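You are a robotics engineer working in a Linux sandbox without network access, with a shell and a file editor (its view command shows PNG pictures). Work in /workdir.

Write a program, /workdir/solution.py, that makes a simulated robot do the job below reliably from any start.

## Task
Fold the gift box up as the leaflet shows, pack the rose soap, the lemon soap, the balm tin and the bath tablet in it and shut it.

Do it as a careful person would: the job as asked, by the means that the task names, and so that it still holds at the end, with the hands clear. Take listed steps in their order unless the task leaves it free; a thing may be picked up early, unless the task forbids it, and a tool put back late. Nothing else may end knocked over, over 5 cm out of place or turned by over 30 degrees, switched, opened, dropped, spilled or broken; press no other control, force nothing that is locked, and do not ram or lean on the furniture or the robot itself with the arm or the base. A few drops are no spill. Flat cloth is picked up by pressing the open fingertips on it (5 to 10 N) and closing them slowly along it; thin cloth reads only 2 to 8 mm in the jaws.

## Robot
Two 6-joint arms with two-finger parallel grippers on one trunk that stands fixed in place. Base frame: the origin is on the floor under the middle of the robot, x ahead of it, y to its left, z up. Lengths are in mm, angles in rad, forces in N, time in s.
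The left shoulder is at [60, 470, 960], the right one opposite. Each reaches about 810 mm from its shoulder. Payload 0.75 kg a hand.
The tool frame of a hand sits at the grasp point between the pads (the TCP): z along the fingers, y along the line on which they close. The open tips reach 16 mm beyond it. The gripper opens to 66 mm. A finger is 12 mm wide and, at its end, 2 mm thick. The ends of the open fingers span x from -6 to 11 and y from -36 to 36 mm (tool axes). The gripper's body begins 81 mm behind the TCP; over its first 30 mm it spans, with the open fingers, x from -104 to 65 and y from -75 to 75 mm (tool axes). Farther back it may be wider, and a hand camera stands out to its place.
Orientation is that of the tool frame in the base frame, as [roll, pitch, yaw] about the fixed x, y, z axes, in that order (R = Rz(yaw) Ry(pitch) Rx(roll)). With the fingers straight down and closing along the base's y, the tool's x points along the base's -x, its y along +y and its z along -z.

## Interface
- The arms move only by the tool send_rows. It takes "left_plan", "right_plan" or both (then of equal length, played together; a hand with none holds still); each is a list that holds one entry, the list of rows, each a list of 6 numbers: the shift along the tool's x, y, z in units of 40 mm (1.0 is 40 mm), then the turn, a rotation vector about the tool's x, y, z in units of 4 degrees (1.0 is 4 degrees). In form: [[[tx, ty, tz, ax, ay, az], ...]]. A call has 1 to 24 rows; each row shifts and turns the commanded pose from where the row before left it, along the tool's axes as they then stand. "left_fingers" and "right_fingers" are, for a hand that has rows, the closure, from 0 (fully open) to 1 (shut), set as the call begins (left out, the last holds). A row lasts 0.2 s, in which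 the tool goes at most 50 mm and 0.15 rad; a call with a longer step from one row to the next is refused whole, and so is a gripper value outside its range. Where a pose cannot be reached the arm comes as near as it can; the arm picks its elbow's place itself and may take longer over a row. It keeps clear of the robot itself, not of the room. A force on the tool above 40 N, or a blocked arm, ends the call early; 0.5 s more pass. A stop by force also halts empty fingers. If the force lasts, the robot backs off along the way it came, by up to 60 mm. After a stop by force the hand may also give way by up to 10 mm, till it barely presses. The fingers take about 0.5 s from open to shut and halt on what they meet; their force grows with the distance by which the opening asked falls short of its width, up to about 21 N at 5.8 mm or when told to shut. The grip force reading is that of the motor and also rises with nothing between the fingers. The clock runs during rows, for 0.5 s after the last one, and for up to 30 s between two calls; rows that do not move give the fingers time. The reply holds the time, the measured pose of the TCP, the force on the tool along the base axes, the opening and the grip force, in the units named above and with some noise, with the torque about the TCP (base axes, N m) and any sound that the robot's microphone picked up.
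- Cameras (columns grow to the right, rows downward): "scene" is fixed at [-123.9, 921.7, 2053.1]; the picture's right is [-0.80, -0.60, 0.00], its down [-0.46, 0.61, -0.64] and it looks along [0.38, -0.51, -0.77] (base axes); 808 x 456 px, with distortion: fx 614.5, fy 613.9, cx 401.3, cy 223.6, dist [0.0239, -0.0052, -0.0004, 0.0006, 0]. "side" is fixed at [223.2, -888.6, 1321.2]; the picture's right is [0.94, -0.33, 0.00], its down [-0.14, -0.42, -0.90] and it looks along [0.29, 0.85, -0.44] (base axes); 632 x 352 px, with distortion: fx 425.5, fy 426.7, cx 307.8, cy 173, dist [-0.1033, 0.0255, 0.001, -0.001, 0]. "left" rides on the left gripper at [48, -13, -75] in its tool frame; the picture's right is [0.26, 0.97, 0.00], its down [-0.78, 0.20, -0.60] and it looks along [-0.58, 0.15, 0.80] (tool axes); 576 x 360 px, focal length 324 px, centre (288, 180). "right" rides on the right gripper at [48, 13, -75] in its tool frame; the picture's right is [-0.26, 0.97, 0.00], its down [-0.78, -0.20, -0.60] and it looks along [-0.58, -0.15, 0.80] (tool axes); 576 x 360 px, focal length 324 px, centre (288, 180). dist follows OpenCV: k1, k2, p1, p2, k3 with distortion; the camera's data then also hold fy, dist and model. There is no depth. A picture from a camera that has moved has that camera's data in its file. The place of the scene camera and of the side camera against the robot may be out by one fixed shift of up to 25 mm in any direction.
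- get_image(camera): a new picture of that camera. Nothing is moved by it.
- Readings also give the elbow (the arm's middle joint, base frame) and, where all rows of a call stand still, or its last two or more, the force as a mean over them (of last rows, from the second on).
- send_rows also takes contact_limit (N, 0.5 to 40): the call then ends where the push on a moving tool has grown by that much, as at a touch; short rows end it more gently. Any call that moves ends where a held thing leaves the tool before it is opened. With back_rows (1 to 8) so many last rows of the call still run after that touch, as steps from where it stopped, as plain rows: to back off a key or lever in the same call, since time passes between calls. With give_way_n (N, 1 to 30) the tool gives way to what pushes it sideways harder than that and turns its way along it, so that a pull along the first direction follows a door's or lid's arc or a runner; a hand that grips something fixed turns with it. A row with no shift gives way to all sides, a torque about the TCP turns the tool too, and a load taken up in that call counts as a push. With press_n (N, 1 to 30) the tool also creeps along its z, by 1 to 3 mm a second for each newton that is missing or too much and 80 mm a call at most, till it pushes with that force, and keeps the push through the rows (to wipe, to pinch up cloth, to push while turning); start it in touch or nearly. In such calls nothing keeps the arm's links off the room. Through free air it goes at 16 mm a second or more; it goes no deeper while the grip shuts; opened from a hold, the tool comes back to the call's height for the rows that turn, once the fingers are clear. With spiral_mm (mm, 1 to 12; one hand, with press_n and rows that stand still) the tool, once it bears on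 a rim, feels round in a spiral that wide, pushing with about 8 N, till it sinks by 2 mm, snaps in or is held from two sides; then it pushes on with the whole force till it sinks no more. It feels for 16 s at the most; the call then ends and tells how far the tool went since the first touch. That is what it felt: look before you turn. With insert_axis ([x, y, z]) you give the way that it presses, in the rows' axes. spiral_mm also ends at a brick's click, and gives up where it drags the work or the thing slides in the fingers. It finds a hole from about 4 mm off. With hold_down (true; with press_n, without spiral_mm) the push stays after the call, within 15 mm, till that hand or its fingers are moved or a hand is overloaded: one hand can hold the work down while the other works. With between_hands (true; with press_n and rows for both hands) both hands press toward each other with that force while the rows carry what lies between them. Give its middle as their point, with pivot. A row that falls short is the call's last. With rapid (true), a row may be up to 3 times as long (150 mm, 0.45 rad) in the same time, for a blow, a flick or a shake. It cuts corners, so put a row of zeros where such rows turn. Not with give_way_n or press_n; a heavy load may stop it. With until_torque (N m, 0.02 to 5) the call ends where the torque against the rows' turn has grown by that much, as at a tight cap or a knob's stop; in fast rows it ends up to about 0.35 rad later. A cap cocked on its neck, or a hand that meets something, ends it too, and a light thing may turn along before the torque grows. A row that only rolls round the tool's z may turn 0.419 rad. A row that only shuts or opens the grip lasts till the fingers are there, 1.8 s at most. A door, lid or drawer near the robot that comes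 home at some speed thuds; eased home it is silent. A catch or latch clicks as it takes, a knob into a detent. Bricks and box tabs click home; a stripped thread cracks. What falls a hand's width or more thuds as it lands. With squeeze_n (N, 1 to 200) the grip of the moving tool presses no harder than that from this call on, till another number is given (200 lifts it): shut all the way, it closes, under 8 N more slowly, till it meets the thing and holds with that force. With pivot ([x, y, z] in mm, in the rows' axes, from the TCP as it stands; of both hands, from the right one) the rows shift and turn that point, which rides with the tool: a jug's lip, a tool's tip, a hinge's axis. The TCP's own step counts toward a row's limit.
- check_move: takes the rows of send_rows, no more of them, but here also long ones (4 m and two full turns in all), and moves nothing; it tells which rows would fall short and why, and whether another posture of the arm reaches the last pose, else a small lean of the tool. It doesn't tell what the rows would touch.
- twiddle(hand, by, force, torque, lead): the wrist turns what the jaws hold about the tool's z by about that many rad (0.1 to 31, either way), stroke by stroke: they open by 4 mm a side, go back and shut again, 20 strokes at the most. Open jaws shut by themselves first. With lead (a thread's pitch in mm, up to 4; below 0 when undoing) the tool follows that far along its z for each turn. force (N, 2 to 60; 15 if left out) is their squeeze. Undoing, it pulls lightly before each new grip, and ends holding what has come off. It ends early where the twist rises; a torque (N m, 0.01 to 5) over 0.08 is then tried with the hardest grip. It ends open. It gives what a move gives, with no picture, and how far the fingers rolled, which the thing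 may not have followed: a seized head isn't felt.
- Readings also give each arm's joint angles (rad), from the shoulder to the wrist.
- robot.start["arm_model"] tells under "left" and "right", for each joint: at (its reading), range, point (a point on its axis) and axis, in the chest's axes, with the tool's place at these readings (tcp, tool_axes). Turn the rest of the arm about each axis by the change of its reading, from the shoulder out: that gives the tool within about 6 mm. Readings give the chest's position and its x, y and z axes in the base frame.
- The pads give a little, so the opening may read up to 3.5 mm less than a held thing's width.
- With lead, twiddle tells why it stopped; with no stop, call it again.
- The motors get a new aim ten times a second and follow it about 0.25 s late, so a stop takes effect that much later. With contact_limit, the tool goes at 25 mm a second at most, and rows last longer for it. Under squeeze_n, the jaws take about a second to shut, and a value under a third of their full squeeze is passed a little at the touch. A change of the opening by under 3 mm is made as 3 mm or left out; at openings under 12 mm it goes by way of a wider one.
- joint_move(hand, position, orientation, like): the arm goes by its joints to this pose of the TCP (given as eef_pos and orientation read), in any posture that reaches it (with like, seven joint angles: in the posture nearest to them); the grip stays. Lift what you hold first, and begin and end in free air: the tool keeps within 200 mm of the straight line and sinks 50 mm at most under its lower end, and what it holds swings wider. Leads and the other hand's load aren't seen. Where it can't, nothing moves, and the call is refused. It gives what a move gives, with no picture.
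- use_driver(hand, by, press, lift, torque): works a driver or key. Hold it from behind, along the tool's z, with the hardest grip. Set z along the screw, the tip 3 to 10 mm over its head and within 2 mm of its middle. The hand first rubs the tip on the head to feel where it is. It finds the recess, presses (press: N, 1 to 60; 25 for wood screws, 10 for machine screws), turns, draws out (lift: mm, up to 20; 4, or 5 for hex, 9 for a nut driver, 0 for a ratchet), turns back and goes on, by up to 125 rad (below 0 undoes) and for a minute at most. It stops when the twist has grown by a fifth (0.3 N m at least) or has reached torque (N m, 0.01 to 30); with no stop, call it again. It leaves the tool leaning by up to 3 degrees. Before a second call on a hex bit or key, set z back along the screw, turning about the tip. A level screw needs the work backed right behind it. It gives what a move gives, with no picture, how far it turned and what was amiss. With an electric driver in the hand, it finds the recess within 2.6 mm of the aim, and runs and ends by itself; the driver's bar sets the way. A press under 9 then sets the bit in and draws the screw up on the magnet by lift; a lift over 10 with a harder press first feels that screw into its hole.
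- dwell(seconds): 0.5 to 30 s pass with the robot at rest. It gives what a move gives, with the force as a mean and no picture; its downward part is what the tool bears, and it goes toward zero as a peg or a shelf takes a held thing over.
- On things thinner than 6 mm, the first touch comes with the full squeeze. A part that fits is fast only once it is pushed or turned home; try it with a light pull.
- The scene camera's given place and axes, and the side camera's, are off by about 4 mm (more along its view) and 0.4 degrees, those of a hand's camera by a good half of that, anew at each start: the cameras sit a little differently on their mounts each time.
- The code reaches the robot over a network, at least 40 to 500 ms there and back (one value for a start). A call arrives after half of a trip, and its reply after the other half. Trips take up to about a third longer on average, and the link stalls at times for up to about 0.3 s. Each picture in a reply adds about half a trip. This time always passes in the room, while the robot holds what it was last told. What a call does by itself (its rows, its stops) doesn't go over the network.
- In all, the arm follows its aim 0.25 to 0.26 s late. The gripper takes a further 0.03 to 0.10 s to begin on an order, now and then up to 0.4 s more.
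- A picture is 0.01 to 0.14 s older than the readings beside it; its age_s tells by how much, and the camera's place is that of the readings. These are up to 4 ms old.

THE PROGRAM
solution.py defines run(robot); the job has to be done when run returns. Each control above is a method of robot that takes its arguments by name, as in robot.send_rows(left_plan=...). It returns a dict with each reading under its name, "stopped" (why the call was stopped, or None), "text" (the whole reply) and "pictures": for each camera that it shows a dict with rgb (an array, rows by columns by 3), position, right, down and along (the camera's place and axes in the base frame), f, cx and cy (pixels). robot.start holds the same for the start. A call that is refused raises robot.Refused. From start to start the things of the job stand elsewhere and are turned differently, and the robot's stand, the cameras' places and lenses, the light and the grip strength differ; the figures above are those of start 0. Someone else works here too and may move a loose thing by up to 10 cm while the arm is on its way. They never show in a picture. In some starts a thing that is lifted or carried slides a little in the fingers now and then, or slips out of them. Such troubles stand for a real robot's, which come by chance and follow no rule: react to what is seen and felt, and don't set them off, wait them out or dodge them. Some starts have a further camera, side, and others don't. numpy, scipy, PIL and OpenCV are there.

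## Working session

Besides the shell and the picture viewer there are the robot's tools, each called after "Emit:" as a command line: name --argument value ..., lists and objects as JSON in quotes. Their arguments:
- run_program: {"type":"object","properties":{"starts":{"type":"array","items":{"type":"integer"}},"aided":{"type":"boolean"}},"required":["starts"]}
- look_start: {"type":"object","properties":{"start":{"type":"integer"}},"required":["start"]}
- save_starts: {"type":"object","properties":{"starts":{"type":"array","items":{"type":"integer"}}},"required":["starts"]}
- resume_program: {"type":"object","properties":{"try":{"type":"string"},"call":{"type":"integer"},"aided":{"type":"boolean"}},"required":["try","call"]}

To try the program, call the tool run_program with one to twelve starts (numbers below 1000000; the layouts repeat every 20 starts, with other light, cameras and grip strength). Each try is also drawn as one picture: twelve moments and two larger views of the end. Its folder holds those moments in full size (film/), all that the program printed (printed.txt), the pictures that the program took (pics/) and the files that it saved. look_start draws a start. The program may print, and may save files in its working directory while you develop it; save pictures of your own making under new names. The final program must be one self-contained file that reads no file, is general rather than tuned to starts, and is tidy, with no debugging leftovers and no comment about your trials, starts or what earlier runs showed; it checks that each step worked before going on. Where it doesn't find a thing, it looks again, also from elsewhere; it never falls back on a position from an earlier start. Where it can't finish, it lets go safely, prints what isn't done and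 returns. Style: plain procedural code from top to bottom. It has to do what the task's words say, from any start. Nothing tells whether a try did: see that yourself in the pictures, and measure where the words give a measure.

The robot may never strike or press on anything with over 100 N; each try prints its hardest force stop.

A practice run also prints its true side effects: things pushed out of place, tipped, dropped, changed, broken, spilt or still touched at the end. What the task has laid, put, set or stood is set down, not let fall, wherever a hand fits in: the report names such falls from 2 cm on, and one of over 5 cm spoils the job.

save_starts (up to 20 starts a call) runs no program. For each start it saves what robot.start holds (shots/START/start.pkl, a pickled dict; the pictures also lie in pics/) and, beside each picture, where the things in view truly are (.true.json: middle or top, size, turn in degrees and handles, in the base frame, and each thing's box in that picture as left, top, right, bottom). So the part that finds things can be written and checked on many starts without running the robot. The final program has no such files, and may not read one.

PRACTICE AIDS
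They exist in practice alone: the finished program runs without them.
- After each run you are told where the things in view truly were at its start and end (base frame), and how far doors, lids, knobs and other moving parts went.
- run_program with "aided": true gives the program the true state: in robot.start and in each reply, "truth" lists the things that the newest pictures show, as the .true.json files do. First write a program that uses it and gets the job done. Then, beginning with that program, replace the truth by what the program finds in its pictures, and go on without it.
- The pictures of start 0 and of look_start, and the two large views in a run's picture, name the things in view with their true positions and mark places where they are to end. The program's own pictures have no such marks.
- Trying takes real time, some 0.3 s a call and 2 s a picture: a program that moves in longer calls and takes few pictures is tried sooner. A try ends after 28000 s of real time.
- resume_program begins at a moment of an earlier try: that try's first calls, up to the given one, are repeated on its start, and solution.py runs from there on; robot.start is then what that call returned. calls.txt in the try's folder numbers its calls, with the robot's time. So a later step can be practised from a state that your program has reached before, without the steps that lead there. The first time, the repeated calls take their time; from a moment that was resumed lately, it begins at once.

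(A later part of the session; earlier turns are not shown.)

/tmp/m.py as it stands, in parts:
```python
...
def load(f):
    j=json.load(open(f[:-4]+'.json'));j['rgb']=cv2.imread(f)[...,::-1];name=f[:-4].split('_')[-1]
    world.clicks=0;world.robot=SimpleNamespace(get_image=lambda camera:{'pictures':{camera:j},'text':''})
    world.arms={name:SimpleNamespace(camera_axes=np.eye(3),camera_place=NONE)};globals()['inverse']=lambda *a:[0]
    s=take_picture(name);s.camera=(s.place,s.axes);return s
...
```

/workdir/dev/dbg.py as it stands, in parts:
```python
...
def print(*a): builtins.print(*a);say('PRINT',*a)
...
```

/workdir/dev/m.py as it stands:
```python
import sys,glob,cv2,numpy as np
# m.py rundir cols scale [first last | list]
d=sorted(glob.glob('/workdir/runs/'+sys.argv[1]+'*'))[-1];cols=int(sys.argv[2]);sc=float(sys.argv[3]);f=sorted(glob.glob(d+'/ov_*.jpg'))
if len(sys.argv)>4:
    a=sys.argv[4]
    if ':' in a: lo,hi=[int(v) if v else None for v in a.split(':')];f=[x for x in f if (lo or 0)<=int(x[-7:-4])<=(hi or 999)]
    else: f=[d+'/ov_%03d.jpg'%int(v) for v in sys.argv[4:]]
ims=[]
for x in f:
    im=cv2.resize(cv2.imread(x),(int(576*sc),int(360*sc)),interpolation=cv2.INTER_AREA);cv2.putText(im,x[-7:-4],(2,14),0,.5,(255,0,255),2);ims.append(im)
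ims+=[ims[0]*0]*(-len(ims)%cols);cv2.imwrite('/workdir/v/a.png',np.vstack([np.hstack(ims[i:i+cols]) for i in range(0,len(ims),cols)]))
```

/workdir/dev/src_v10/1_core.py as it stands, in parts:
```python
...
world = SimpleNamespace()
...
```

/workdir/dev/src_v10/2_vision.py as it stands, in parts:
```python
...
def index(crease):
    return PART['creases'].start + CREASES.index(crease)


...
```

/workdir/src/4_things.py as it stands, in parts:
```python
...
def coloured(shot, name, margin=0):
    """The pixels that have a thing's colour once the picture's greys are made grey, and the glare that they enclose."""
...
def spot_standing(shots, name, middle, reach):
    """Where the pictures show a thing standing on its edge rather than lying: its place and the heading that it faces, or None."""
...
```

View /workdir/v/a.png

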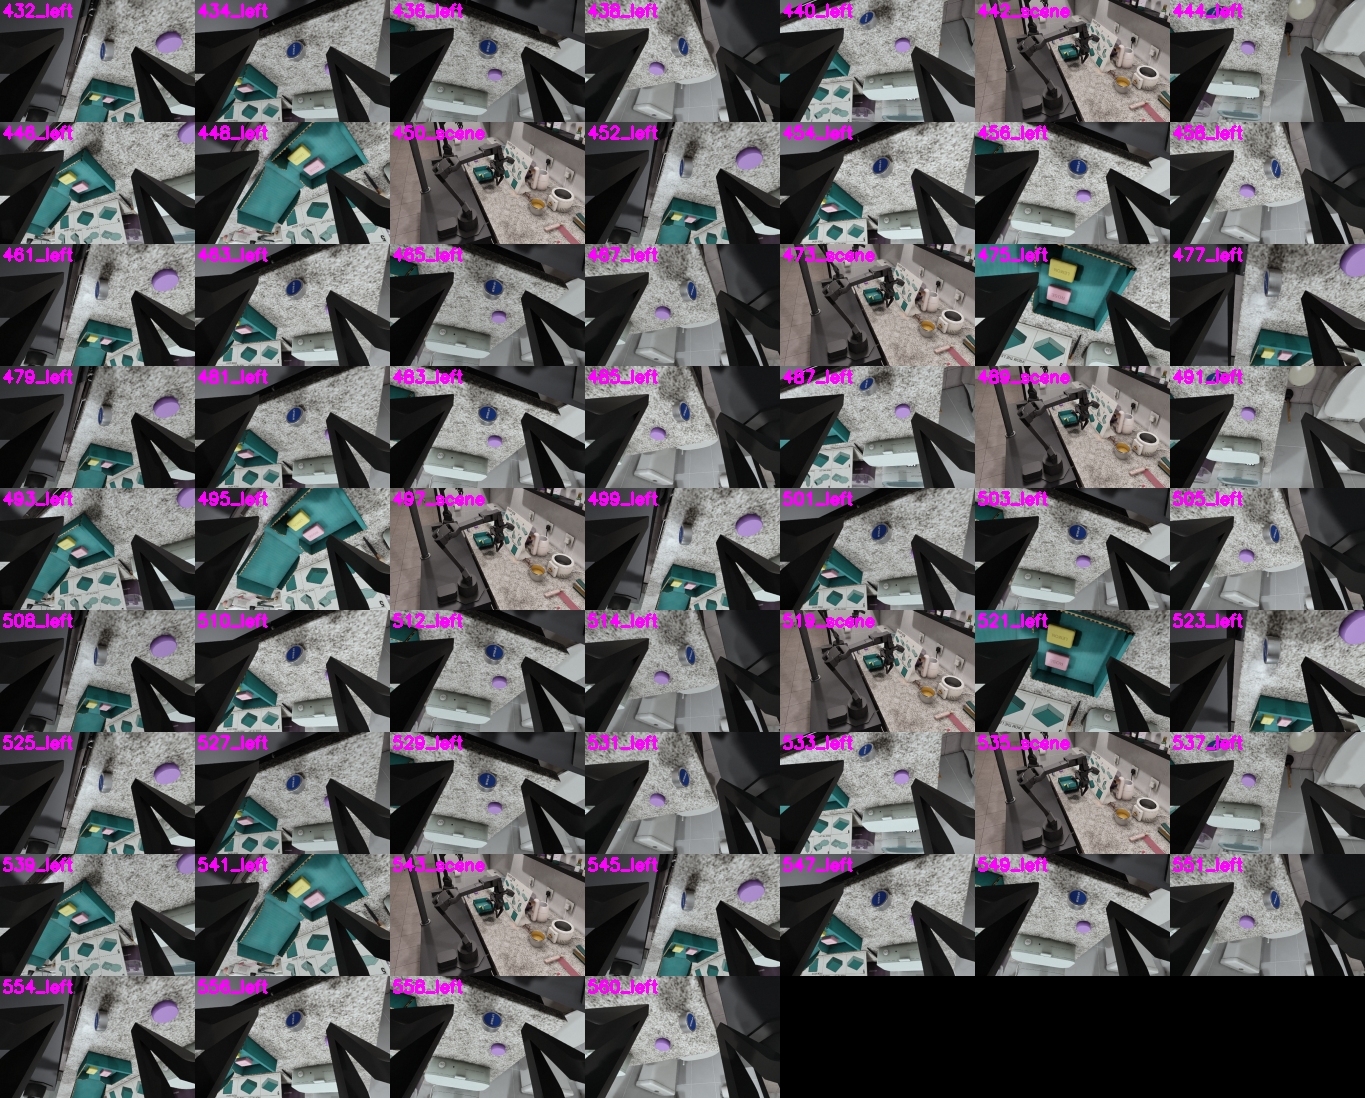

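```bash
cd /workdir && cmp solution.py dev/clean_v10.py && echo same_v10; wc -l src/*.py; cat src/4_things.py
```

```text
same_v10
  285 src/1_core.py
  358 src/2_vision.py
  113 src/3_survey.py
  316 src/4_things.py
  400 src/5_fold.py
  249 src/6_lid.py
  103 src/7_run.py
 1824 total
# ---------------------------------------------------------------- the toiletries and the counter

# Hue and its tolerance, least saturation, and the length and width of the coloured part without its rounded edges.
THINGS = {'rose soap': (334, 30, 0.06, 51, 35), 'lemon soap': (55, 14, 0.17, 49.5, 34),
          'balm tin': (220, 14, 0.22, 33, 33), 'bath tablet': (281, 28, 0.13, 40, 40)}
THING_HEIGHT = 18


def washed_out(shot):
    return (shot.rgb.min(2) > 190) & (shot.rgb.max(2) > 245)


def coloured(shot, name, margin=0):
    """The pixels that have a thing's colour once the picture's greys are made grey, and the glare that they enclose."""
    hue, tolerance, least = THINGS[name][:3]
    grey = shot.rgb[(shot.card < 0) & (np.ptp(shot.rgb, axis=2) < 0.18 * shot.light) & ~washed_out(shot)]
    balance = np.median(grey / grey.mean(1, keepdims=True), 0) if len(grey) > 500 else 1
    rgb = cv2.GaussianBlur(shot.rgb, (0, 0), 0.8 * (shot.name in HANDS) + 0.01) / 255
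    hsv = cv2.cvtColor(np.float32(np.where(rgb > 0.985, 1, np.minimum(rgb / balance, 1))), cv2.COLOR_RGB2HSV)
    mask = (np.abs((hsv[..., 0] - hue + 180) % 360 - 180) < tolerance) & (hsv[..., 1] > least + margin) & (hsv[..., 2] > 0.2)
    patches, hulls = cv2.morphologyEx(np.uint8(mask), cv2.MORPH_OPEN, np.ones((2, 2))), np.zeros(mask.shape, np.uint8)
    joint = np.ones((21 if shot.name in HANDS else 5,) * 2)
    for contour in cv2.findContours(cv2.dilate(patches, joint), cv2.RETR_EXTERNAL, cv2.CHAIN_APPROX_SIMPLE)[0]:
        cv2.fillConvexPoly(hulls, cv2.convexHull(contour), 1)
    return mask | (cv2.erode(hulls, joint) > 0) & washed_out(shot)


def bare_metal(shot, margin=0):
    """The pixels that are grey and far smoother than the speckled counter, like the tin's bottom."""
    grain = cv2.blur(np.abs(shot.light - cv2.GaussianBlur(shot.light, (0, 0), 1.5)), (5, 5))
    grey = (np.ptp(shot.rgb, axis=2) < 0.18 * shot.light) & (shot.light > 60)
    smooth = grey & (grain < (0.5 - 2 * margin) * np.median(grain[grey])) if grey.any() else grey
    return cv2.dilate(cv2.morphologyEx(np.uint8(smooth), cv2.MORPH_OPEN, np.ones((7, 7))), np.ones((5, 5))) > 0


def shows(shot, pixels, points):
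    return sample(np.float32(pixels), project(shot, shot.camera, points)) > 0.5


def spot(shot, name, middle, reach, upturned=False):
    """Where a thing lies within reach of a point on the counter: its place and the heading of its length, or None."""
    if upturned and (name != 'balm tin' or shot.name not in HANDS):  # only the tin looks different from below
        return None
    (length, width), cell = THINGS[name][3:], 1 if reach < 200 else 2
    grid, contours = counter_grid(middle, reach, cell), []
    for margin in (0, 0.06, 0.12):  # the stricter ones leave out the tint that a thing casts on the counter
        pixels = bare_metal(shot, margin) if upturned else coloured(shot, name, margin)
        mask = shows(shot, pixels, grid + THING_HEIGHT * Z)
        if name != 'balm tin':  # the others are coloured down to the counter
            mask &= shows(shot, pixels, grid + Z)
        mask = cv2.morphologyEx(np.uint8(mask), cv2.MORPH_OPEN, np.ones((3, 3)))
        mask = cv2.morphologyEx(mask, cv2.MORPH_CLOSE, np.ones((1 + 12 // cell,) * 2))
        contours += cv2.findContours(mask, cv2.RETR_EXTERNAL, cv2.CHAIN_APPROX_NONE)[0]
    best, depth = (0.3 if shot.name in HANDS else 0.6, None), 262 if upturned else 305
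    lookalikes = [place[:2] for other, (place, _) in world.things.items() if upturned and other != name]
    for contour in contours:
        points = grid[contour[:, 0, 1], contour[:, 0, 0], :2].astype(np.float32)
        centre, (a, b), heading = cv2.minAreaRect(points)
        area = cv2.contourArea(points) / (length * width * (0.95 if length > width else 0.785))
        misfit = abs(max(a, b) / length - 1) + abs(min(a, b) / width - 1) + abs(area - 1) / 2
        if misfit < best[0] and 0 < centre[0] - world.edge < depth and all(np.linalg.norm(p - centre) > 28 for p in lookalikes):
            best = (misfit, (np.array([*centre, middle[2]]), heading + 90 * (a < b) if length > width else None))
    return best[1]


def postures(name):
    """Points round a thing's coloured part as it lies, stands on its side and stands on its end, its top then facing x."""
    length, width = THINGS[name][3:]
    rim = [unit(a) for a in range(0, 360, 20)] if length == width else [(1, 1), (1, -1), (-1, -1), (-1, 1)]
    body = np.array([(u, v, w) for u, v in rim for w in ((1,) if name == 'balm tin' else (1, -1))]) * (length, width, THING_HEIGHT) / 2
    return body + THING_HEIGHT / 2 * Z, body[:, (2, 0, 1)] + girth(name) / 2 * Z, body[:, (2, 1, 0)] + max(length, girth(name)) / 2 * Z


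def spot_standing(shots, name, middle, reach):
    """Where the pictures show a thing standing on its edge rather than lying: its place and the heading that it faces, or None."""
    grid, views = counter_grid(middle, reach, 1.5), []

    def outline(eye, points):  # as the camera sees them against the counter
        return cv2.convexHull(np.float32(eye + (points - eye) * (middle[2] - eye[2]) / (points[:, 2:] - eye[2]))[:, :2].copy())

    def match(eye, patch, points):
        place = middle
        for _ in range(3):
            model = outline(eye, place + points)
            place = place + np.r_[(patch.min(0) + patch.max(0) - model.min(0) - model.max(0))[0], 0] * 0.45
        common = cv2.intersectConvexConvex(patch, model)[0]
        return common / (cv2.contourArea(patch) + cv2.contourArea(model) - common), *place

    for shot in shots:
        mask = cv2.morphologyEx(np.uint8(shows(shot, coloured(shot, name), grid)), cv2.MORPH_OPEN, np.ones((3, 3)))
        patches = [outline(shot.camera[0], grid[contour[:, 0, 1], contour[:, 0, 0]])
                   for contour in cv2.findContours(mask, cv2.RETR_EXTERNAL, cv2.CHAIN_APPROX_SIMPLE)[0]]
        patches = [patch for patch in patches if 250 < cv2.contourArea(patch) < 7000]
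        if patches:
            views.append((shot.camera[0], patches))
    best = (0.7, None)
    for heading in range(0, 360, 10) if views else ():
        R = turn(Z, heading)
        for standing, points in enumerate(postures(name)):
            fits = np.array([max(match(eye, patch, points @ R.T) for patch in patches) for eye, patches in views])
            overlap, place = fits[:, 0].mean() - np.ptp(fits[:, 1:], axis=0).max() / 200, fits[:, 1:].mean(0)
            turned_away = name == 'balm tin' and any((eye - place) @ R[:, 0] < 0 for eye, _ in views)
            score = (overlap - 0.02) * (not turned_away) if standing else overlap * len(views) / len(shots)
            if score > best[0] and 0 < place[0] - world.edge < 305:
                best = (score, (place, heading) if standing else None)
    return best[1]


def find_edge(shots):
    """The x of the counter's front edge, where its speckled stone begins."""
    grid = counter_grid(box_frame()[1] - (160, 0, 0), 330, 2)[125:200]
    votes = np.zeros(len(grid))
    for shot in shots:
        pixels = project(shot, camera_pose(shot, world.state), grid)
        light, card = sample(shot.light, pixels), sample(shot.card, pixels)
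        speckle = cv2.blur(np.abs(np.diff(light, axis=1, prepend=0)), (9, 1)) / (light + 20)
        for i in range(7, len(grid) - 7):
            stone, floor = slice(i, i + 6), slice(i - 7, i - 1)
            votes[i] += np.sum((card[stone].mean(0) < -0.6) & (card[floor].max(0) < 0.5) & (light[floor].min(0) > 0)
                               & (speckle[stone].min(0) > 1.5 * np.median(speckle[floor], 0))
                               & (light[i:i + 2].mean(0) > 1.12 * light[i - 3:i - 1].mean(0)))
    if votes.max() < 20:
        raise Failed("the counter's edge was not found")
    return grid[np.argmax(votes), 0, 0] - 1


def glance(name):
    shot = take_picture(name)
    shot.camera = camera_pose(shot, world.state)
    return shot


def on_counter(x, y):
    return np.array([x, y, box_frame()[1][2]])


def find_things(names, y):
    """Notes where things lie, looking along the counter with the left hand's camera, first at y, and with the scene camera."""
    missing, shots = list(names), []
    for camera, shift in (('left', 0), ('scene', 0), ('left', 120), ('left', -150), ('left', -300), ('scene', 0)):
        middle = on_counter(world.edge + 130, np.clip(y + shift, -150, 520))
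        if camera == 'left':
            travel('left', viewpoint('left', in_box(middle), aim(heading_to('left', in_box(middle)), 15), 320), 170, width=FULL_WIDTH)
        else:
            park('left', 700)
        shots.append(glance(camera))
        for name in list(missing):
            found = spot(shots[-1], name, middle, 400)
            if found:
                world.things[name] = found
                missing.remove(name)
        if not missing:
            return
    for name in missing:
        sightings = (spot_standing([shot], name, on_counter(world.edge + 130, 150), 450) for shot in shots)
        if any(seen and lay_flat(name, seen[0]) for seen in sightings):
            continue
        sightings = list(filter(None, (spot(shot, name, middle, 400, upturned=True) for shot in shots)))
        if not sightings:
            raise Failed(f'the {name} was not found')
        world.things[name] = min(sightings, key=lambda one: sum(np.linalg.norm(one[0] - other[0]) for other in sightings))


def girth(name):
    return 36 if 'soap' in name else 41.5


def thing_stop(place, heading, lean, height):
    """The left hand's stop at a height over a thing's underside, leaning along and across its length, which points along heading."""
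    R = turn(Z, heading - 90) @ turn(Y, lean[1]) @ turn(X, -lean[0]) @ aim(0, 0, 90)
    return place + (height - low_corner(R)[2] + 22 * abs(R[2, 1])) * Z + 8 * R[:, 2] * (1, 1, 0), R, NONE


def finger_room(name, heading):
    """How far the open fingers round a thing stay from the other things and from what stands at the back of the counter."""
    place, across = world.things[name][0], np.r_[unit(heading + 90), 0]
    gaps = [np.linalg.norm(place + side * across - world.things[other][0]) - 30 for other in THINGS if other != name for side in (-32, 32)]
    return min(*gaps, world.edge + 275 - place[0] - 62 * abs(across[0]))


def grasp_for(name, goal):
    """The heading and the least lean at which the left hand reaches both a thing and its goal."""
    place, heading = world.things[name]
    if heading is None:
        headings = sorted(range(90, 191, 20), key=lambda h: -min(finger_room(name, h), 0))
    else:
        headings = sorted(heading % 180 + np.array([0, -180, 180]), key=lambda h: abs(h - 100))
    easy = [(along, 0) for along in range(8, 40, 4)]
    stretched = [(along, across) for across in (0, -7, 7, -14, 14) for along in range(8, 48, 4)]
    for choice, leans, room in ((headings[:3], easy, 0.08), (headings, stretched, 0.04)):
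        for lean in leans:
            for heading in choice:
                stops = [thing_stop(*where, lean, height) for where in ((place, heading), goal) for height in (3, 70)]
                if all(reachable('left', stop, room) for stop in stops):
                    return heading, lean
    raise Failed(f'the {name} is out of reach')


def lay_flat(name, place):
    """Looks at a place from several sides and, if the thing stands there on its edge, tips it over. Tells whether it did."""
    shots = []
    for heading in (-85, -40, 5, 50):
        travel('left', viewpoint('left', in_box(place), aim(heading, 15), 240), 150, width=FULL_WIDTH)
        shots.append(glance('left'))
    seen = spot_standing(shots, name, place, 110)
    if not seen:
        return False
    place, facing = seen

    def room(way):
        landing = place + 45 * way
        return min(landing[0] - world.edge, world.edge + 300 - landing[0], np.abs(in_box(landing)).max() - 70,
                   *(np.linalg.norm(landing - world.things[other][0]) - 20 for other in world.things if other != name))

    back = -np.r_[unit(facing), 0]
    way = back if name == 'balm tin' else max((back, -back), key=room)  # the tin is to lie with its label up
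    if place[0] + 60 * way[0] < world.edge:
        raise Failed(f"the {name} stands too near the counter's edge")
    world.things[name] = place, facing + 90
    heading, lean = grasp_for(name, (place, 90))
    travel('left', thing_stop(place - 32 * way, heading, lean, 70), 110, width=0)
    move('left', [thing_stop(place + along * way, heading, lean, height) for along, height in ((-32, 27), (14, 27), (4, 70))], step=5)
    world.things[name] = place + 30 * way, facing + 90 if 'soap' in name else None
    return True


def draw_nearer(name):
    """Slides a thing under the pressed fingertips away from what stands at the back, to make room for the open fingers."""
    place, heading = world.things[name]
    goal = on_counter(world.edge + 190, place[1])
    R = stretched_tool('left', in_box(place) + 45 * Z, 25)

    def stop(point, height, force=NONE):
        return at(in_box(point) + height * Z - low_corner(R), R, force)

    travel('left', stop(place, 45), 100, width=14)
    move('left', [stop(place, THING_HEIGHT + 3), stop(place, THING_HEIGHT, -9 * Z)], step=6, rest=1)
    move('left', [stop(goal, THING_HEIGHT, -9 * Z - 4 * X), stop(goal, THING_HEIGHT), stop(goal, 50)], step=8)
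    world.things[name] = goal, heading


def pick(name, goal):
    """Takes a thing in the left hand, looking at it from just above first. Returns how it is held, or None if it is not."""
    for ahead, height in ((25, 75), (10, 110), (40, 85)):
        if world.things[name][0][0] > world.edge + 222:
            draw_nearer(name)
        place, (heading, lean) = world.things[name][0], grasp_for(name, goal)
        ahead += height * max(lean[0] - 12, 0) / 45  # so that the thing stays in the picture
        travel('left', thing_stop(place + ahead * np.r_[unit(heading), 0], heading, lean, height), 90, width=FULL_WIDTH)
        shot = glance('left')
        found = spot(shot, name, place, 130)
        if (not found or spot_standing([shot], name, place, 130)) and lay_flat(name, found[0] if found else place):
            return None
        found = found or spot(shot, name, place, 130, upturned=True)
        if not found:
            find_things([name], place[1])
            continue
        world.things[name] = found
        if np.linalg.norm(found[0] - place) < 20:
            break
    else:
        travel('left', thing_stop(world.things[name][0], *grasp_for(name, goal), 75), 90)
    place, (heading, lean) = world.things[name][0], grasp_for(name, goal)
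    size = girth(name)
    move('left', [thing_stop(place, heading, lean, height) for height in (70, 35, 3)], width=size + 20, step=12, rest=1)
    if abs(grip('left', 0, 5, squeeze_n=10) - size + 1) < 5:
        return place, heading, lean
    grip('left', FULL_WIDTH, squeeze_n=200)
    move('left', [thing_stop(place, heading, lean, 60)])
    lay_flat(name, place)
    return None


def shift_thing(name, goal, clearance):
    """Tries once to set a thing down at goal (place, heading), carrying it no higher than it must. Notes it there if that worked."""
    held = pick(name, goal)
    if not held:
        return
    (place, heading, lean), size = held, world.reply['left_opening']

    def stop(share, height):
        return thing_stop(place + share * (goal[0] - place) * (1, 1, 0), heading + share * (goal[1] - heading), lean, 3 + height)

    outside = max(share for share in np.linspace(0, 1, 30) if not share or np.abs(in_box(stop(share, 0)[0])[:2]).max() > 130)
    down = thing_stop(*goal, lean, 2)
    try:
        move('left', [stop(0, min(clearance, 36)), stop(outside, clearance)], step=20, slip_ends=True)
        if world.reply['left_opening'] < size - 0.7:  # it has slid toward the fingertips and would catch on the wall
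            clearance += 11
        move('left', [stop(outside, clearance), stop(1, clearance), thing_stop(*goal, lean, 14), down], step=20, rest=1, slip_ends=True)
        landed = felt_tip('left')[2] < in_box(down[0])[2] + 11
    except Failed:
        landed = False
    kept = world.reply['left_opening'] > size - 8
    if kept and not landed:
        move('left', [here('left', clearance * Z), stop(0, clearance), stop(0, -1)], step=12, rest=1)
    grip('left', min(size + 16, FULL_WIDTH), squeeze_n=200)
    move('left', [here('left', 60 * Z)])
    if kept and landed:
        world.things[name] = goal[0], None if world.things[name][1] is None else goal[1]


def clear_things(line):
    """Puts the things that lie where the box is to be folded beyond a line on the left."""
    spots = [on_counter(world.edge + x, line + y) for x, y in ((200, 25), (160, 80), (120, 25), (45, 25), (80, 80), (160, 25), (82, 25))]
    for _ in range(12):
        in_the_way = [name for name in THINGS if world.things[name][0][1] < line]
        if not in_the_way:
            park('left')
            return
        name = max(in_the_way, key=lambda name: world.things[name][0][1])
        others = np.array([world.things[other][0] for other in THINGS if other != name])
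        shift_thing(name, (max(spots, key=lambda p: min(np.linalg.norm(others - p, axis=1).min(), 60)), 90), 27)
    raise Failed('no room could be made for folding')
```

```bash
cd /workdir && cat /tmp/m.py; cat dev/t_metal.py; cat dev/b.sh; cat runs/157_start166/sum.txt; tail -60 runs/157_start166/out.txt
```

```text
exec(open('/workdir/dev/t_metal.py').read().split('def load')[0])
def load(f):
    j=json.load(open(f[:-4]+'.json'));j['rgb']=cv2.imread(f)[...,::-1];name=f[:-4].split('_')[-1]
    world.clicks=0;world.robot=SimpleNamespace(get_image=lambda camera:{'pictures':{camera:j},'text':''})
    world.arms={name:SimpleNamespace(camera_axes=np.eye(3),camera_place=NONE)};globals()['inverse']=lambda *a:[0]
    s=take_picture(name);s.camera=(s.place,s.axes);return s
if __name__=='__main__':
    world.edge=257;world.things={};ims=[]
    for n in (461,463,465,476,478,485,487,497,503,523,533,545,551):
        s=load(f'/workdir/runs/155_start178/pics/{n}_left.png');m=coloured(s,'bath tablet')
        f=spot(s,'bath tablet',np.array([400,100,838.]),130);r=spot(s,'rose soap',np.array([400,100,838.]),130)
        print(n,f and f[0].round(),r and r[0].round())
        im=np.uint8(s.rgb[...,::-1]).copy();im[m]=(0,255,0);im=cv2.resize(im,(288,180));cv2.putText(im,str(n),(2,14),0,.5,(255,0,255),2);ims.append(im)
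    ims+=[ims[0]*0]*(-len(ims)%5);cv2.imwrite('/workdir/v/a.png',np.vstack([np.hstack(ims[i:i+5]) for i in range(0,len(ims),5)]))
import sys,glob,json,os,re,time
exec(''.join(open(f).read() for f in sorted(glob.glob('/workdir/src/*.py'))))
EDGE={k:357 for k in(0,1,8,14,16)}|{k:307 for k in(12,15,19)}|{k:257 for k in(2,5,7,10,11,13,17,18)}|{k:207 for k in(3,4,6,9)}
def load(f):
    j=json.load(open(f[:-4]+'.json'));j['rgb']=cv2.imread(f)[...,::-1];name=f[:-4].split('_')[-1]
    world.robot=SimpleNamespace(get_image=lambda camera:{'pictures':{camera:j}})
    world.arms={name:SimpleNamespace(camera_axes=np.eye(3),camera_place=NONE)};globals()['inverse']=lambda *a:[0]
    s=take_picture(name);s.camera=(s.place,s.axes);return s
#!/bin/sh
# usage: b.sh [ck.pkl] < test code
cd /workdir
cat src/*.py dev/dbg.py > solution.py
python3 -c "
import sys,zlib,base64
print('CK=%r'%(base64.b64encode(zlib.compress(open(sys.argv[1],'rb').read())) if len(sys.argv)>1 else None))" $1 >> solution.py
cat >> solution.py
python3 -m py_compile solution.py
0@28:f
C 27 rs o35.5 dz10 z0 > o35.5 dz11 z26 > o35.5 dz11 z0 [ 366. -205.    4.    0.]
C 27 bt o40.4 dz9 z0 > o40.4 dz10 z27 > o40.4 dz10 z0 [ 366. -205.    4.    0.]
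C 27 ls o35.4 dz8 z0 > o35.4 dz11 z26 > o35.5 dz11 z0 [ 366. -205.    4.    0.]
C 27 bt o39.8 dz7 z0 > o39.8 dz9 z28 > o39.8 dz8 z2 [ 366. -205.    4.    0.]
1@61:pppp
2@94:S
3@128:tS
4@159:EE
5@199:EE
6@253:tRO
7@277:LB
8@298:TC
9@320:TC
10@331:F
C 50 ls o35.4 dz8 z0 > o35.4 dz8 z50 > o35.4 dz6 z6 [340.  55.   0.   0.]
C 50 rs o35.4 dz7 z0 > o35.4 dz6 z51 > o35.4 dz5 z7 [340.  55.   0.   0.]
C 50 bt o39.8 dz10 z0 > o25.1 dz41 z11 [340.  55.   0.   0.]
C 50 bt  [340.  55.   0.   0.]
C 50 bt  [340.  55.   0.   0.]
C 50 bt  [340.  55.   0.   0.]
11@510:ppp<371:row 5 (left hand): the held thing left the tool; the co>pf<414:the balm tin was not found>pf<460:the balm tin was not found>pf<506:the balm tin was not found>
END t1298 back 23 lid 17 flap 52 {'nbe': 87, 'back': 23, 'fbe': 86, 'flap': 52, 'lid': 17, 'fw': 94}
-- twist_flap
324 r[-5 -253 119] e[-1 1 1] o66
325 grip r 0->1.8
327 r[-5 -243 123] e[0 1 1] o2 flap=34 flap=55
328 grip r 40->39.8 flap=52
331 LOOK right n3 hits278 1.03 m0.01 s[200, 165, 28] [321.8 -43.3 838.9  -3.5] 
## 10@331:F
== checkpoint 11 call 331
332 l[6 -6 75] e[-1 -1 0] o50
335 l[0 78 22] e[2 1 -2] o44
336 grip l 0->8.5 box(328,-42 y-4 t6)
337 l[0 78 22] e[0 0 -1] o8 box(341,56 y0 t7)
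338 grip l 44->44.5 box(340,55 y0 t0)
341 LOOK left n1 hits108 0.76 m0.01 s[36] [336.6  52.9 838.8   0. ] 
342 l[-56 -2 135] e[0 0 0] o66 nw=92
343 LOOK left n1 hits161 0.85 m0.01 s[61] [336.3  53.1 838.6   0.1] 
-- pick lemon soap
346 l[-22 238 3] e[-1 0 0] o56
347 grip l 0->35.4
350 grip l 51->51.4
## C 50 ls o35.4 dz8 z0 > o35.4 dz8 z50 > o35.4 dz6 z6 [340.  55.   0.   0.]
353 LOOK left n1 hits158 0.84 m0.04 s[7] [336.3  53.3 838.5   0.1] 
-- pick rose soap
357 l[58 234 3] e[-1 -1 -1] o56
358 grip l 0->35.4
361 grip l 51->51.4
362 l[30 -33 67] e[-3 0 3] o51 fw=94
## C 50 rs o35.4 dz7 z0 > o35.4 dz6 z51 > o35.4 dz5 z7 [340.  55.   0.   0.]
364 LOOK left n1 hits160 0.84 m0.06 s[-22] [336.3  53.3 838.4   0.1] 
-- pick balm tin
367 l[-97 239 3] e[0 -1 1] o62
368 grip l 0->39.8
FAILED a hand was stopped (stopped in row 5 (left hand): the held thing left the tool; the commanded pose is now the measured one)
371 l[-64 136 53] e[-21 66 -8] o25 !!stopped in row 5 (left hand): the held thing left the tool; the commanded pose is now the measured one
372 grip l 56->55.9
## C 50 bt o39.8 dz10 z0 > o25.1 dz41 z11 [340.  55.   0.   0.]
375 LOOK left n1 hits157 0.84 m0.07 s[-38] [336.5  53.5 838.3   0.2] 
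-- pick balm tin
-- find_things
FAILED the balm tin was not found
## C 50 bt  [340.  55.   0.   0.]
416 l[-126 149 184] e[0 0 1] o66
419 LOOK scene n1 hits192 0.85 m0.05 s[148] [334.9  54.4 838.3   0.1] 
421 LOOK left n1 hits160 0.82 m0.07 s[-37] [336.2  53.7 838.3   0. ] 
-- pick balm tin
-- find_things
FAILED the balm tin was not found
## C 50 bt  [340.  55.   0.   0.]
462 l[-129 152 186] e[-1 2 0] o66
465 LOOK scene n1 hits189 0.83 m0.05 s[145] [335.2  54.6 838.2  -0.1] 
467 LOOK left n1 hits158 0.83 m0.06 s[-12] [336.2  53.7 838.2   0.1] 
-- pick balm tin
-- find_things
FAILED the balm tin was not found
## C 50 bt  [340.  55.   0.   0.]
508 l[-129 151 186] e[-2 2 2] o66
## 11@510:ppp<371:row 5 (left hand): the held thing left the tool; the co>pf<414:the balm tin was not found>pf<460:the balm tin was not found>pf<506:the balm tin was not found>
== checkpoint 12 call 510
PRINT Stopped, since the balm tin was not found. Not done: packing, shutting
## END t1298 back 23 lid 17 flap 52 {'nbe': 87, 'back': 23, 'fbe': 86, 'flap': 52, 'lid': 17, 'fw': 94}
```

```bash
cd /workdir && ls runs/157_start166/pics | sed -n '/^3[7-9]/p;/^4[0-1]/p' | tr '\n' ' '; cat > /tmp/t.py <<'E'
exec(open('/tmp/m.py').read().split("if __name__")[0])
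import glob
world.edge=207;world.things={}
fs=[f for f in sorted(glob.glob('/workdir/runs/157_start166/pics/*_left.png')) if 376<=int(f.split('/')[-1][:3])<=414]
ims=[]
for f in fs:
    s=load(f);m=coloured(s,'balm tin');n=f.split('/')[-1][:3]
    one=spot_standing([s],'balm tin',np.array([337,150,838.]),450)
    print(n,s.camera[0].round(),m.sum(),one and (one[0].round(),one[1]))
    im=np.uint8(s.rgb[...,::-1]).copy();im[m]=(0,255,0);im=cv2.resize(im,(384,240));cv2.putText(im,str(n),(2,14),0,.5,(255,0,255),2);ims.append(im)
ims+=[ims[0]*0]*(-len(ims)%4);cv2.imwrite('/workdir/v/a.png',np.vstack([np.hstack(ims[i:i+4]) for i in range(0,len(ims),4)]))
E
python3 /tmp/t.py; cat src/7_run.py
```

```text
371_right.json 371_right.png 381_right.json 381_right.png 392_left.json 392_left.png 394_left.json 394_left.png 396_left.json 396_left.png 404_left.json 404_left.png 407_left.json 407_left.png 416_left.json 416_left.png 418_left.json 418_left.png 392 [ 247.   91. 1038.] 0 None
394 [ 236.   49. 1063.] 0 None
396 [302. 376. 996.] 4077 None
404 [ 235.   50. 1063.] 0 None
407 [381. 378. 997.] 0 None
# ---------------------------------------------------------------- the job

SLOTS_IN_TRAY = {'lemon soap': (-30, -32), 'rose soap': (30, -32), 'balm tin': (-30, 27), 'bath tablet': (30, 27)}


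def seen_in_tray(shot, name):
    """The points (x, y) of the tray, a square millimetre each, at which a thing's top shows."""
    axes, origin = box_frame()
    grid = counter_grid((3 + THING_HEIGHT) * Z, 72, 1)
    points = origin + grid @ axes.T
    beside = np.linalg.norm((points - world.things[name][0])[..., :2], axis=2) < 24
    colourless = (shot.card < 1) & (shot.light > 60) if name == 'balm tin' else washed_out(shot)
    mask = shows(shot, coloured(shot, name), points) | beside & shows(shot, colourless, points)
    return grid[cv2.morphologyEx(np.uint8(mask), cv2.MORPH_OPEN, np.ones((5, 5))) > 0][:, :2]


def free_slot(name, taken):
    """The place nearest to a thing's own slot that leaves room for it and the fingers."""
    half = np.array([girth(name) / 2 + 11, max(THINGS[name][3], girth(name)) / 2 + 2])
    slots = counter_grid(NONE, 40, 2)[..., :2].reshape(-1, 2)
    slots = slots[np.abs(slots[:, 0]) <= 34]
    return min(slots, key=lambda slot: (np.abs(taken - slot) < half).all(1).sum() + np.linalg.norm(slot - SLOTS_IN_TRAY[name]))


def pack():
    let_go('left')
    home = box_frame()[1][:2]
    for _ in range(14):
        unsettle(1, 1)
        shot = observe('left', NONE, aim(-90, 8, -90), 250)
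        if np.linalg.norm(box_frame()[1][:2] - home) > 25:
            carry(home, 12)
            continue
        packed = {name: seen_in_tray(shot, name) for name in SLOTS_IN_TRAY}
        loose = [name for name in packed if len(packed[name]) < 0.25 * THINGS[name][3] * THINGS[name][4]]
        if not loose:
            return
        slot = free_slot(loose[0], np.vstack(list(packed.values())))
        shift_thing(loose[0], (at((*slot, 3), np.eye(3))[0], 90 + world.state[PART['box']][3]), 50)
    raise Failed('not everything is in the box')


def withdraw():
    """Opens both hands and takes them away from the box."""
    for hand in HANDS:
        try:
            settle(hand)
            p, R, _ = here(hand)
            move(hand, [(p, R, NONE)])
            if world.reply[hand + '_opening'] > world.arms[hand].width + 0.8:
                grip(hand, min(world.reply[hand + '_opening'] + 24, FULL_WIDTH), squeeze_n=200)
            if in_box(p)[2] < 150:
                move(hand, [(p - 40 * R[:, 2] + rise * Z, R, NONE) for rise in (0, 40)], step=12)
            park(hand)
        except (Failed, world.robot.Refused):
            continue


# What is to be done; the y to which the box is shifted for it and by how much it may be off; and how it is done.
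STEPS = [
    ('finding everything', None, survey, ()),
    ('making room', None, clear_things, (265,)),
    ('the near side', None, fold_side, ('near', -1)),
    ('the far side', (-72, 12), fold_side, ('far', 1)),
    ('the back ears', (-75, 25), fold_ears, ('right', -1)),
    ('the front ears', (-38, 12), fold_ears, ('left', 1)),
    ('the front wall', (-38, 22), fold_front, ()),
    ('the back wall', (-45, 16), fold_back, ()),
    ('the near wing', (-45, 25), fold_wing, (-1,)),
    ('the far wing', (-45, 25), fold_wing, (1,)),
    ('the flap', (-45, 21), fold_flap, ()),
    ('packing', (55, 15), pack, ()),
    ('shutting', (55, 25), shut, ()),
]


def do(place, step, arguments, attempts=3):
    """Runs one step, starting it afresh after a mishap. Returns what went wrong last, or None if it worked."""
    trouble = None
    for attempt in range(attempts):
        try:
            if attempt and step is not survey:
                overview()
            if place:
                y, slack = place
                carry((np.clip(390, world.edge + (90 if y > 0 else 50), world.edge + 140), y), min(slack, 10) if attempt else slack)
            step(*arguments)
            return None
        except (Failed, world.robot.Refused) as error:
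            trouble = error
            withdraw()
    return trouble


def run(robot):
    begin(robot)
    for number, (_, *step) in enumerate(STEPS):
        trouble = do(*step)
        if trouble:
            print(f'Stopped, since {trouble}. Not done:', ', '.join(name for name, *_ in STEPS[number:]))
            return
    withdraw()
    print('The box is folded, packed and shut.')
```

View /workdir/v/a.png

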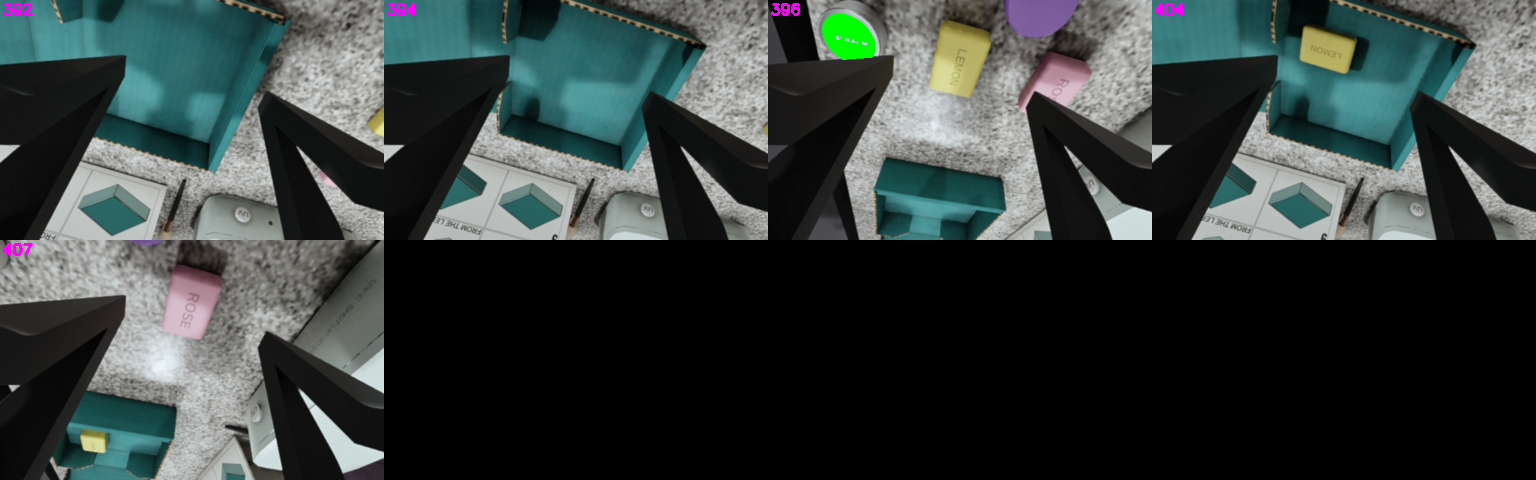

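```bash
cd /workdir && cat > /tmp/t.py <<'E'
exec(open('/tmp/m.py').read().split("if __name__")[0])
import glob
world.edge=207;world.things={}
fs=[f for f in sorted(glob.glob('/workdir/runs/157_start166/pics/*_left.png')) if 428<=int(f.split('/')[-1][:3])<=460]
ims=[];S={}
for f in fs:
    s=load(f);m=coloured(s,'balm tin');n=f.split('/')[-1][:3];S[int(n)]=s
    one=spot_standing([s],'balm tin',np.array([337,150,838.]),450)
    print(n,s.camera[0].round(),m.sum(),one and (one[0].round(),one[1]))
    im=np.uint8(s.rgb[...,::-1]).copy();im[m]=(0,255,0);im=cv2.resize(im,(384,240));cv2.putText(im,str(n),(2,14),0,.5,(255,0,255),2);ims.append(im)
ims+=[ims[0]*0]*(-len(ims)%4);cv2.imwrite('/workdir/v/a.png',np.vstack([np.hstack(ims[i:i+4]) for i in range(0,len(ims),4)]))
for g in ((432,434,436,438),(452,454,456,458)):
    print(g,spot_standing([S[i] for i in g],'balm tin',np.array([250,290,838.]),110))
E
python3 /tmp/t.py
```

```text
429 [226. 378. 999.] 577 None
432 [ 188.  444. 1019.] 504 None
434 [ 102.  365. 1019.] 1397 (array([260., 295., 838.]), 180)
436 [  94.  244. 1020.] 1612 (array([260., 298., 838.]), 200)
438 [ 170.  154. 1019.] 1044 (array([254., 300., 838.]), 200)
440 [ 134.  369. 1082.] 919 (array([257., 297., 838.]), 180)
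444 [ 118.  416. 1083.] 1039 (array([257., 301., 838.]), 180)
446 [ 163.  273. 1080.] 0 None
448 [ 190.  147. 1082.] 0 None
452 [ 203.  438. 1023.] 409 None
454 [ 114.  357. 1021.] 1446 (array([258., 294., 838.]), 180)
456 [ 103.  238. 1020.] 1657 (array([259., 299., 838.]), 200)
458 [ 182.  150. 1019.] 969 (array([253., 299., 838.]), 200)
(432, 434, 436, 438) None
(452, 454, 456, 458) None
```

View /workdir/v/a.png

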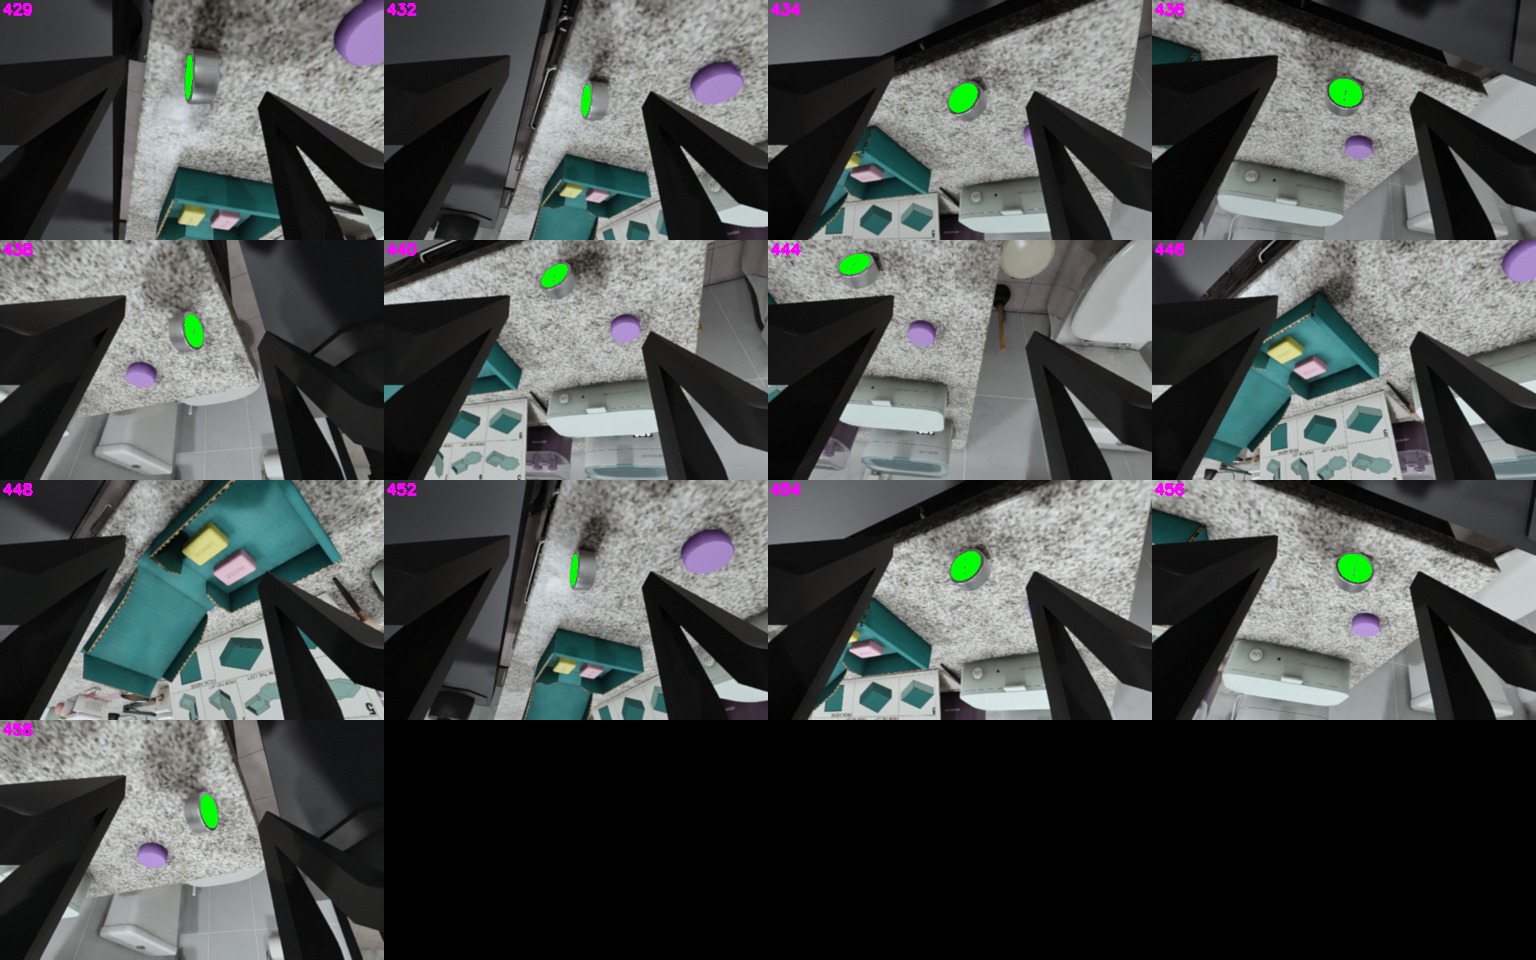

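```bash
cd /workdir && cat > /tmp/t2.py <<'E'
src=''.join(open(f).read() for f in sorted(__import__('glob').glob('/workdir/src/*.py')))
exec(open('/tmp/m.py').read().split("if __name__")[0])
import inspect
a=src.index('def spot_standing');b=src.index('def find_edge')
code=src[a:b].replace("            if score > best[0]","            if standing<2 and heading in(170,180,190,200):print(heading,standing,fits[:,0].round(2),np.ptp(fits[:,1:],axis=0).round(),turned_away,round(score,2))\n            if score > best[0]")
exec(code)
world.edge=207;world.things={}
for g in ((432,434,436,438),(452,454,456,458)):
    print(g,spot_standing([load(f'/workdir/runs/157_start166/pics/{i}_left.png') for i in g],'balm tin',np.array([250,290,838.]),110))
E
python3 /tmp/t2.py; ls dev/t_*; grep -l spot_standing dev/*.py /tmp/*.py | head -20
```

```text
170 0 [0.3  0.69 0.72 0.53] [12.  7.  0.] False 0.5
170 1 [0.53 0.79 0.69 0.4 ] [9. 3. 0.] False 0.54
180 0 [0.3  0.7  0.72 0.53] [12.  7.  0.] False 0.5
180 1 [0.64 0.82 0.74 0.61] [9. 3. 0.] False 0.64
190 0 [0.3  0.69 0.72 0.53] [12.  7.  0.] False 0.5
190 1 [0.48 0.76 0.77 0.79] [9. 3. 0.] False 0.63
200 0 [0.3  0.7  0.72 0.53] [12.  7.  0.] False 0.5
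200 1 [0.03 0.65 0.78 0.79] [9. 3. 0.] False 0.5
(432, 434, 436, 438) None
170 0 [0.24 0.73 0.77 0.49] [10.  7.  0.] False 0.51
170 1 [0.48 0.79 0.68 0.32] [7. 1. 0.] False 0.51
180 0 [0.24 0.73 0.77 0.49] [10.  7.  0.] False 0.51
180 1 [0.58 0.83 0.74 0.55] [7. 1. 0.] False 0.62
190 0 [0.24 0.73 0.77 0.49] [10.  7.  0.] False 0.51
190 1 [0.33 0.77 0.78 0.74] [7. 1. 0.] False 0.6
200 0 [0.24 0.73 0.77 0.49] [10.  7.  0.] True 0.51
200 1 [0.24 0.67 0.79 0.75] [7. 1. 0.] False 0.55
(452, 454, 456, 458) None
dev/t_draw.py
dev/t_front.py
dev/t_front2.py
dev/t_lay.py
dev/t_metal.py
dev/t_pinch.py
dev/t_probe.py
dev/t_reach.py
dev/t_stand.py
dev/t_sweep.py
dev/clean_v10.py
dev/clean_v7.py
dev/clean_v8.py
dev/clean_v9.py
dev/t_lay.py
dev/t_stand.py
/tmp/t.py
/tmp/t2.py
```

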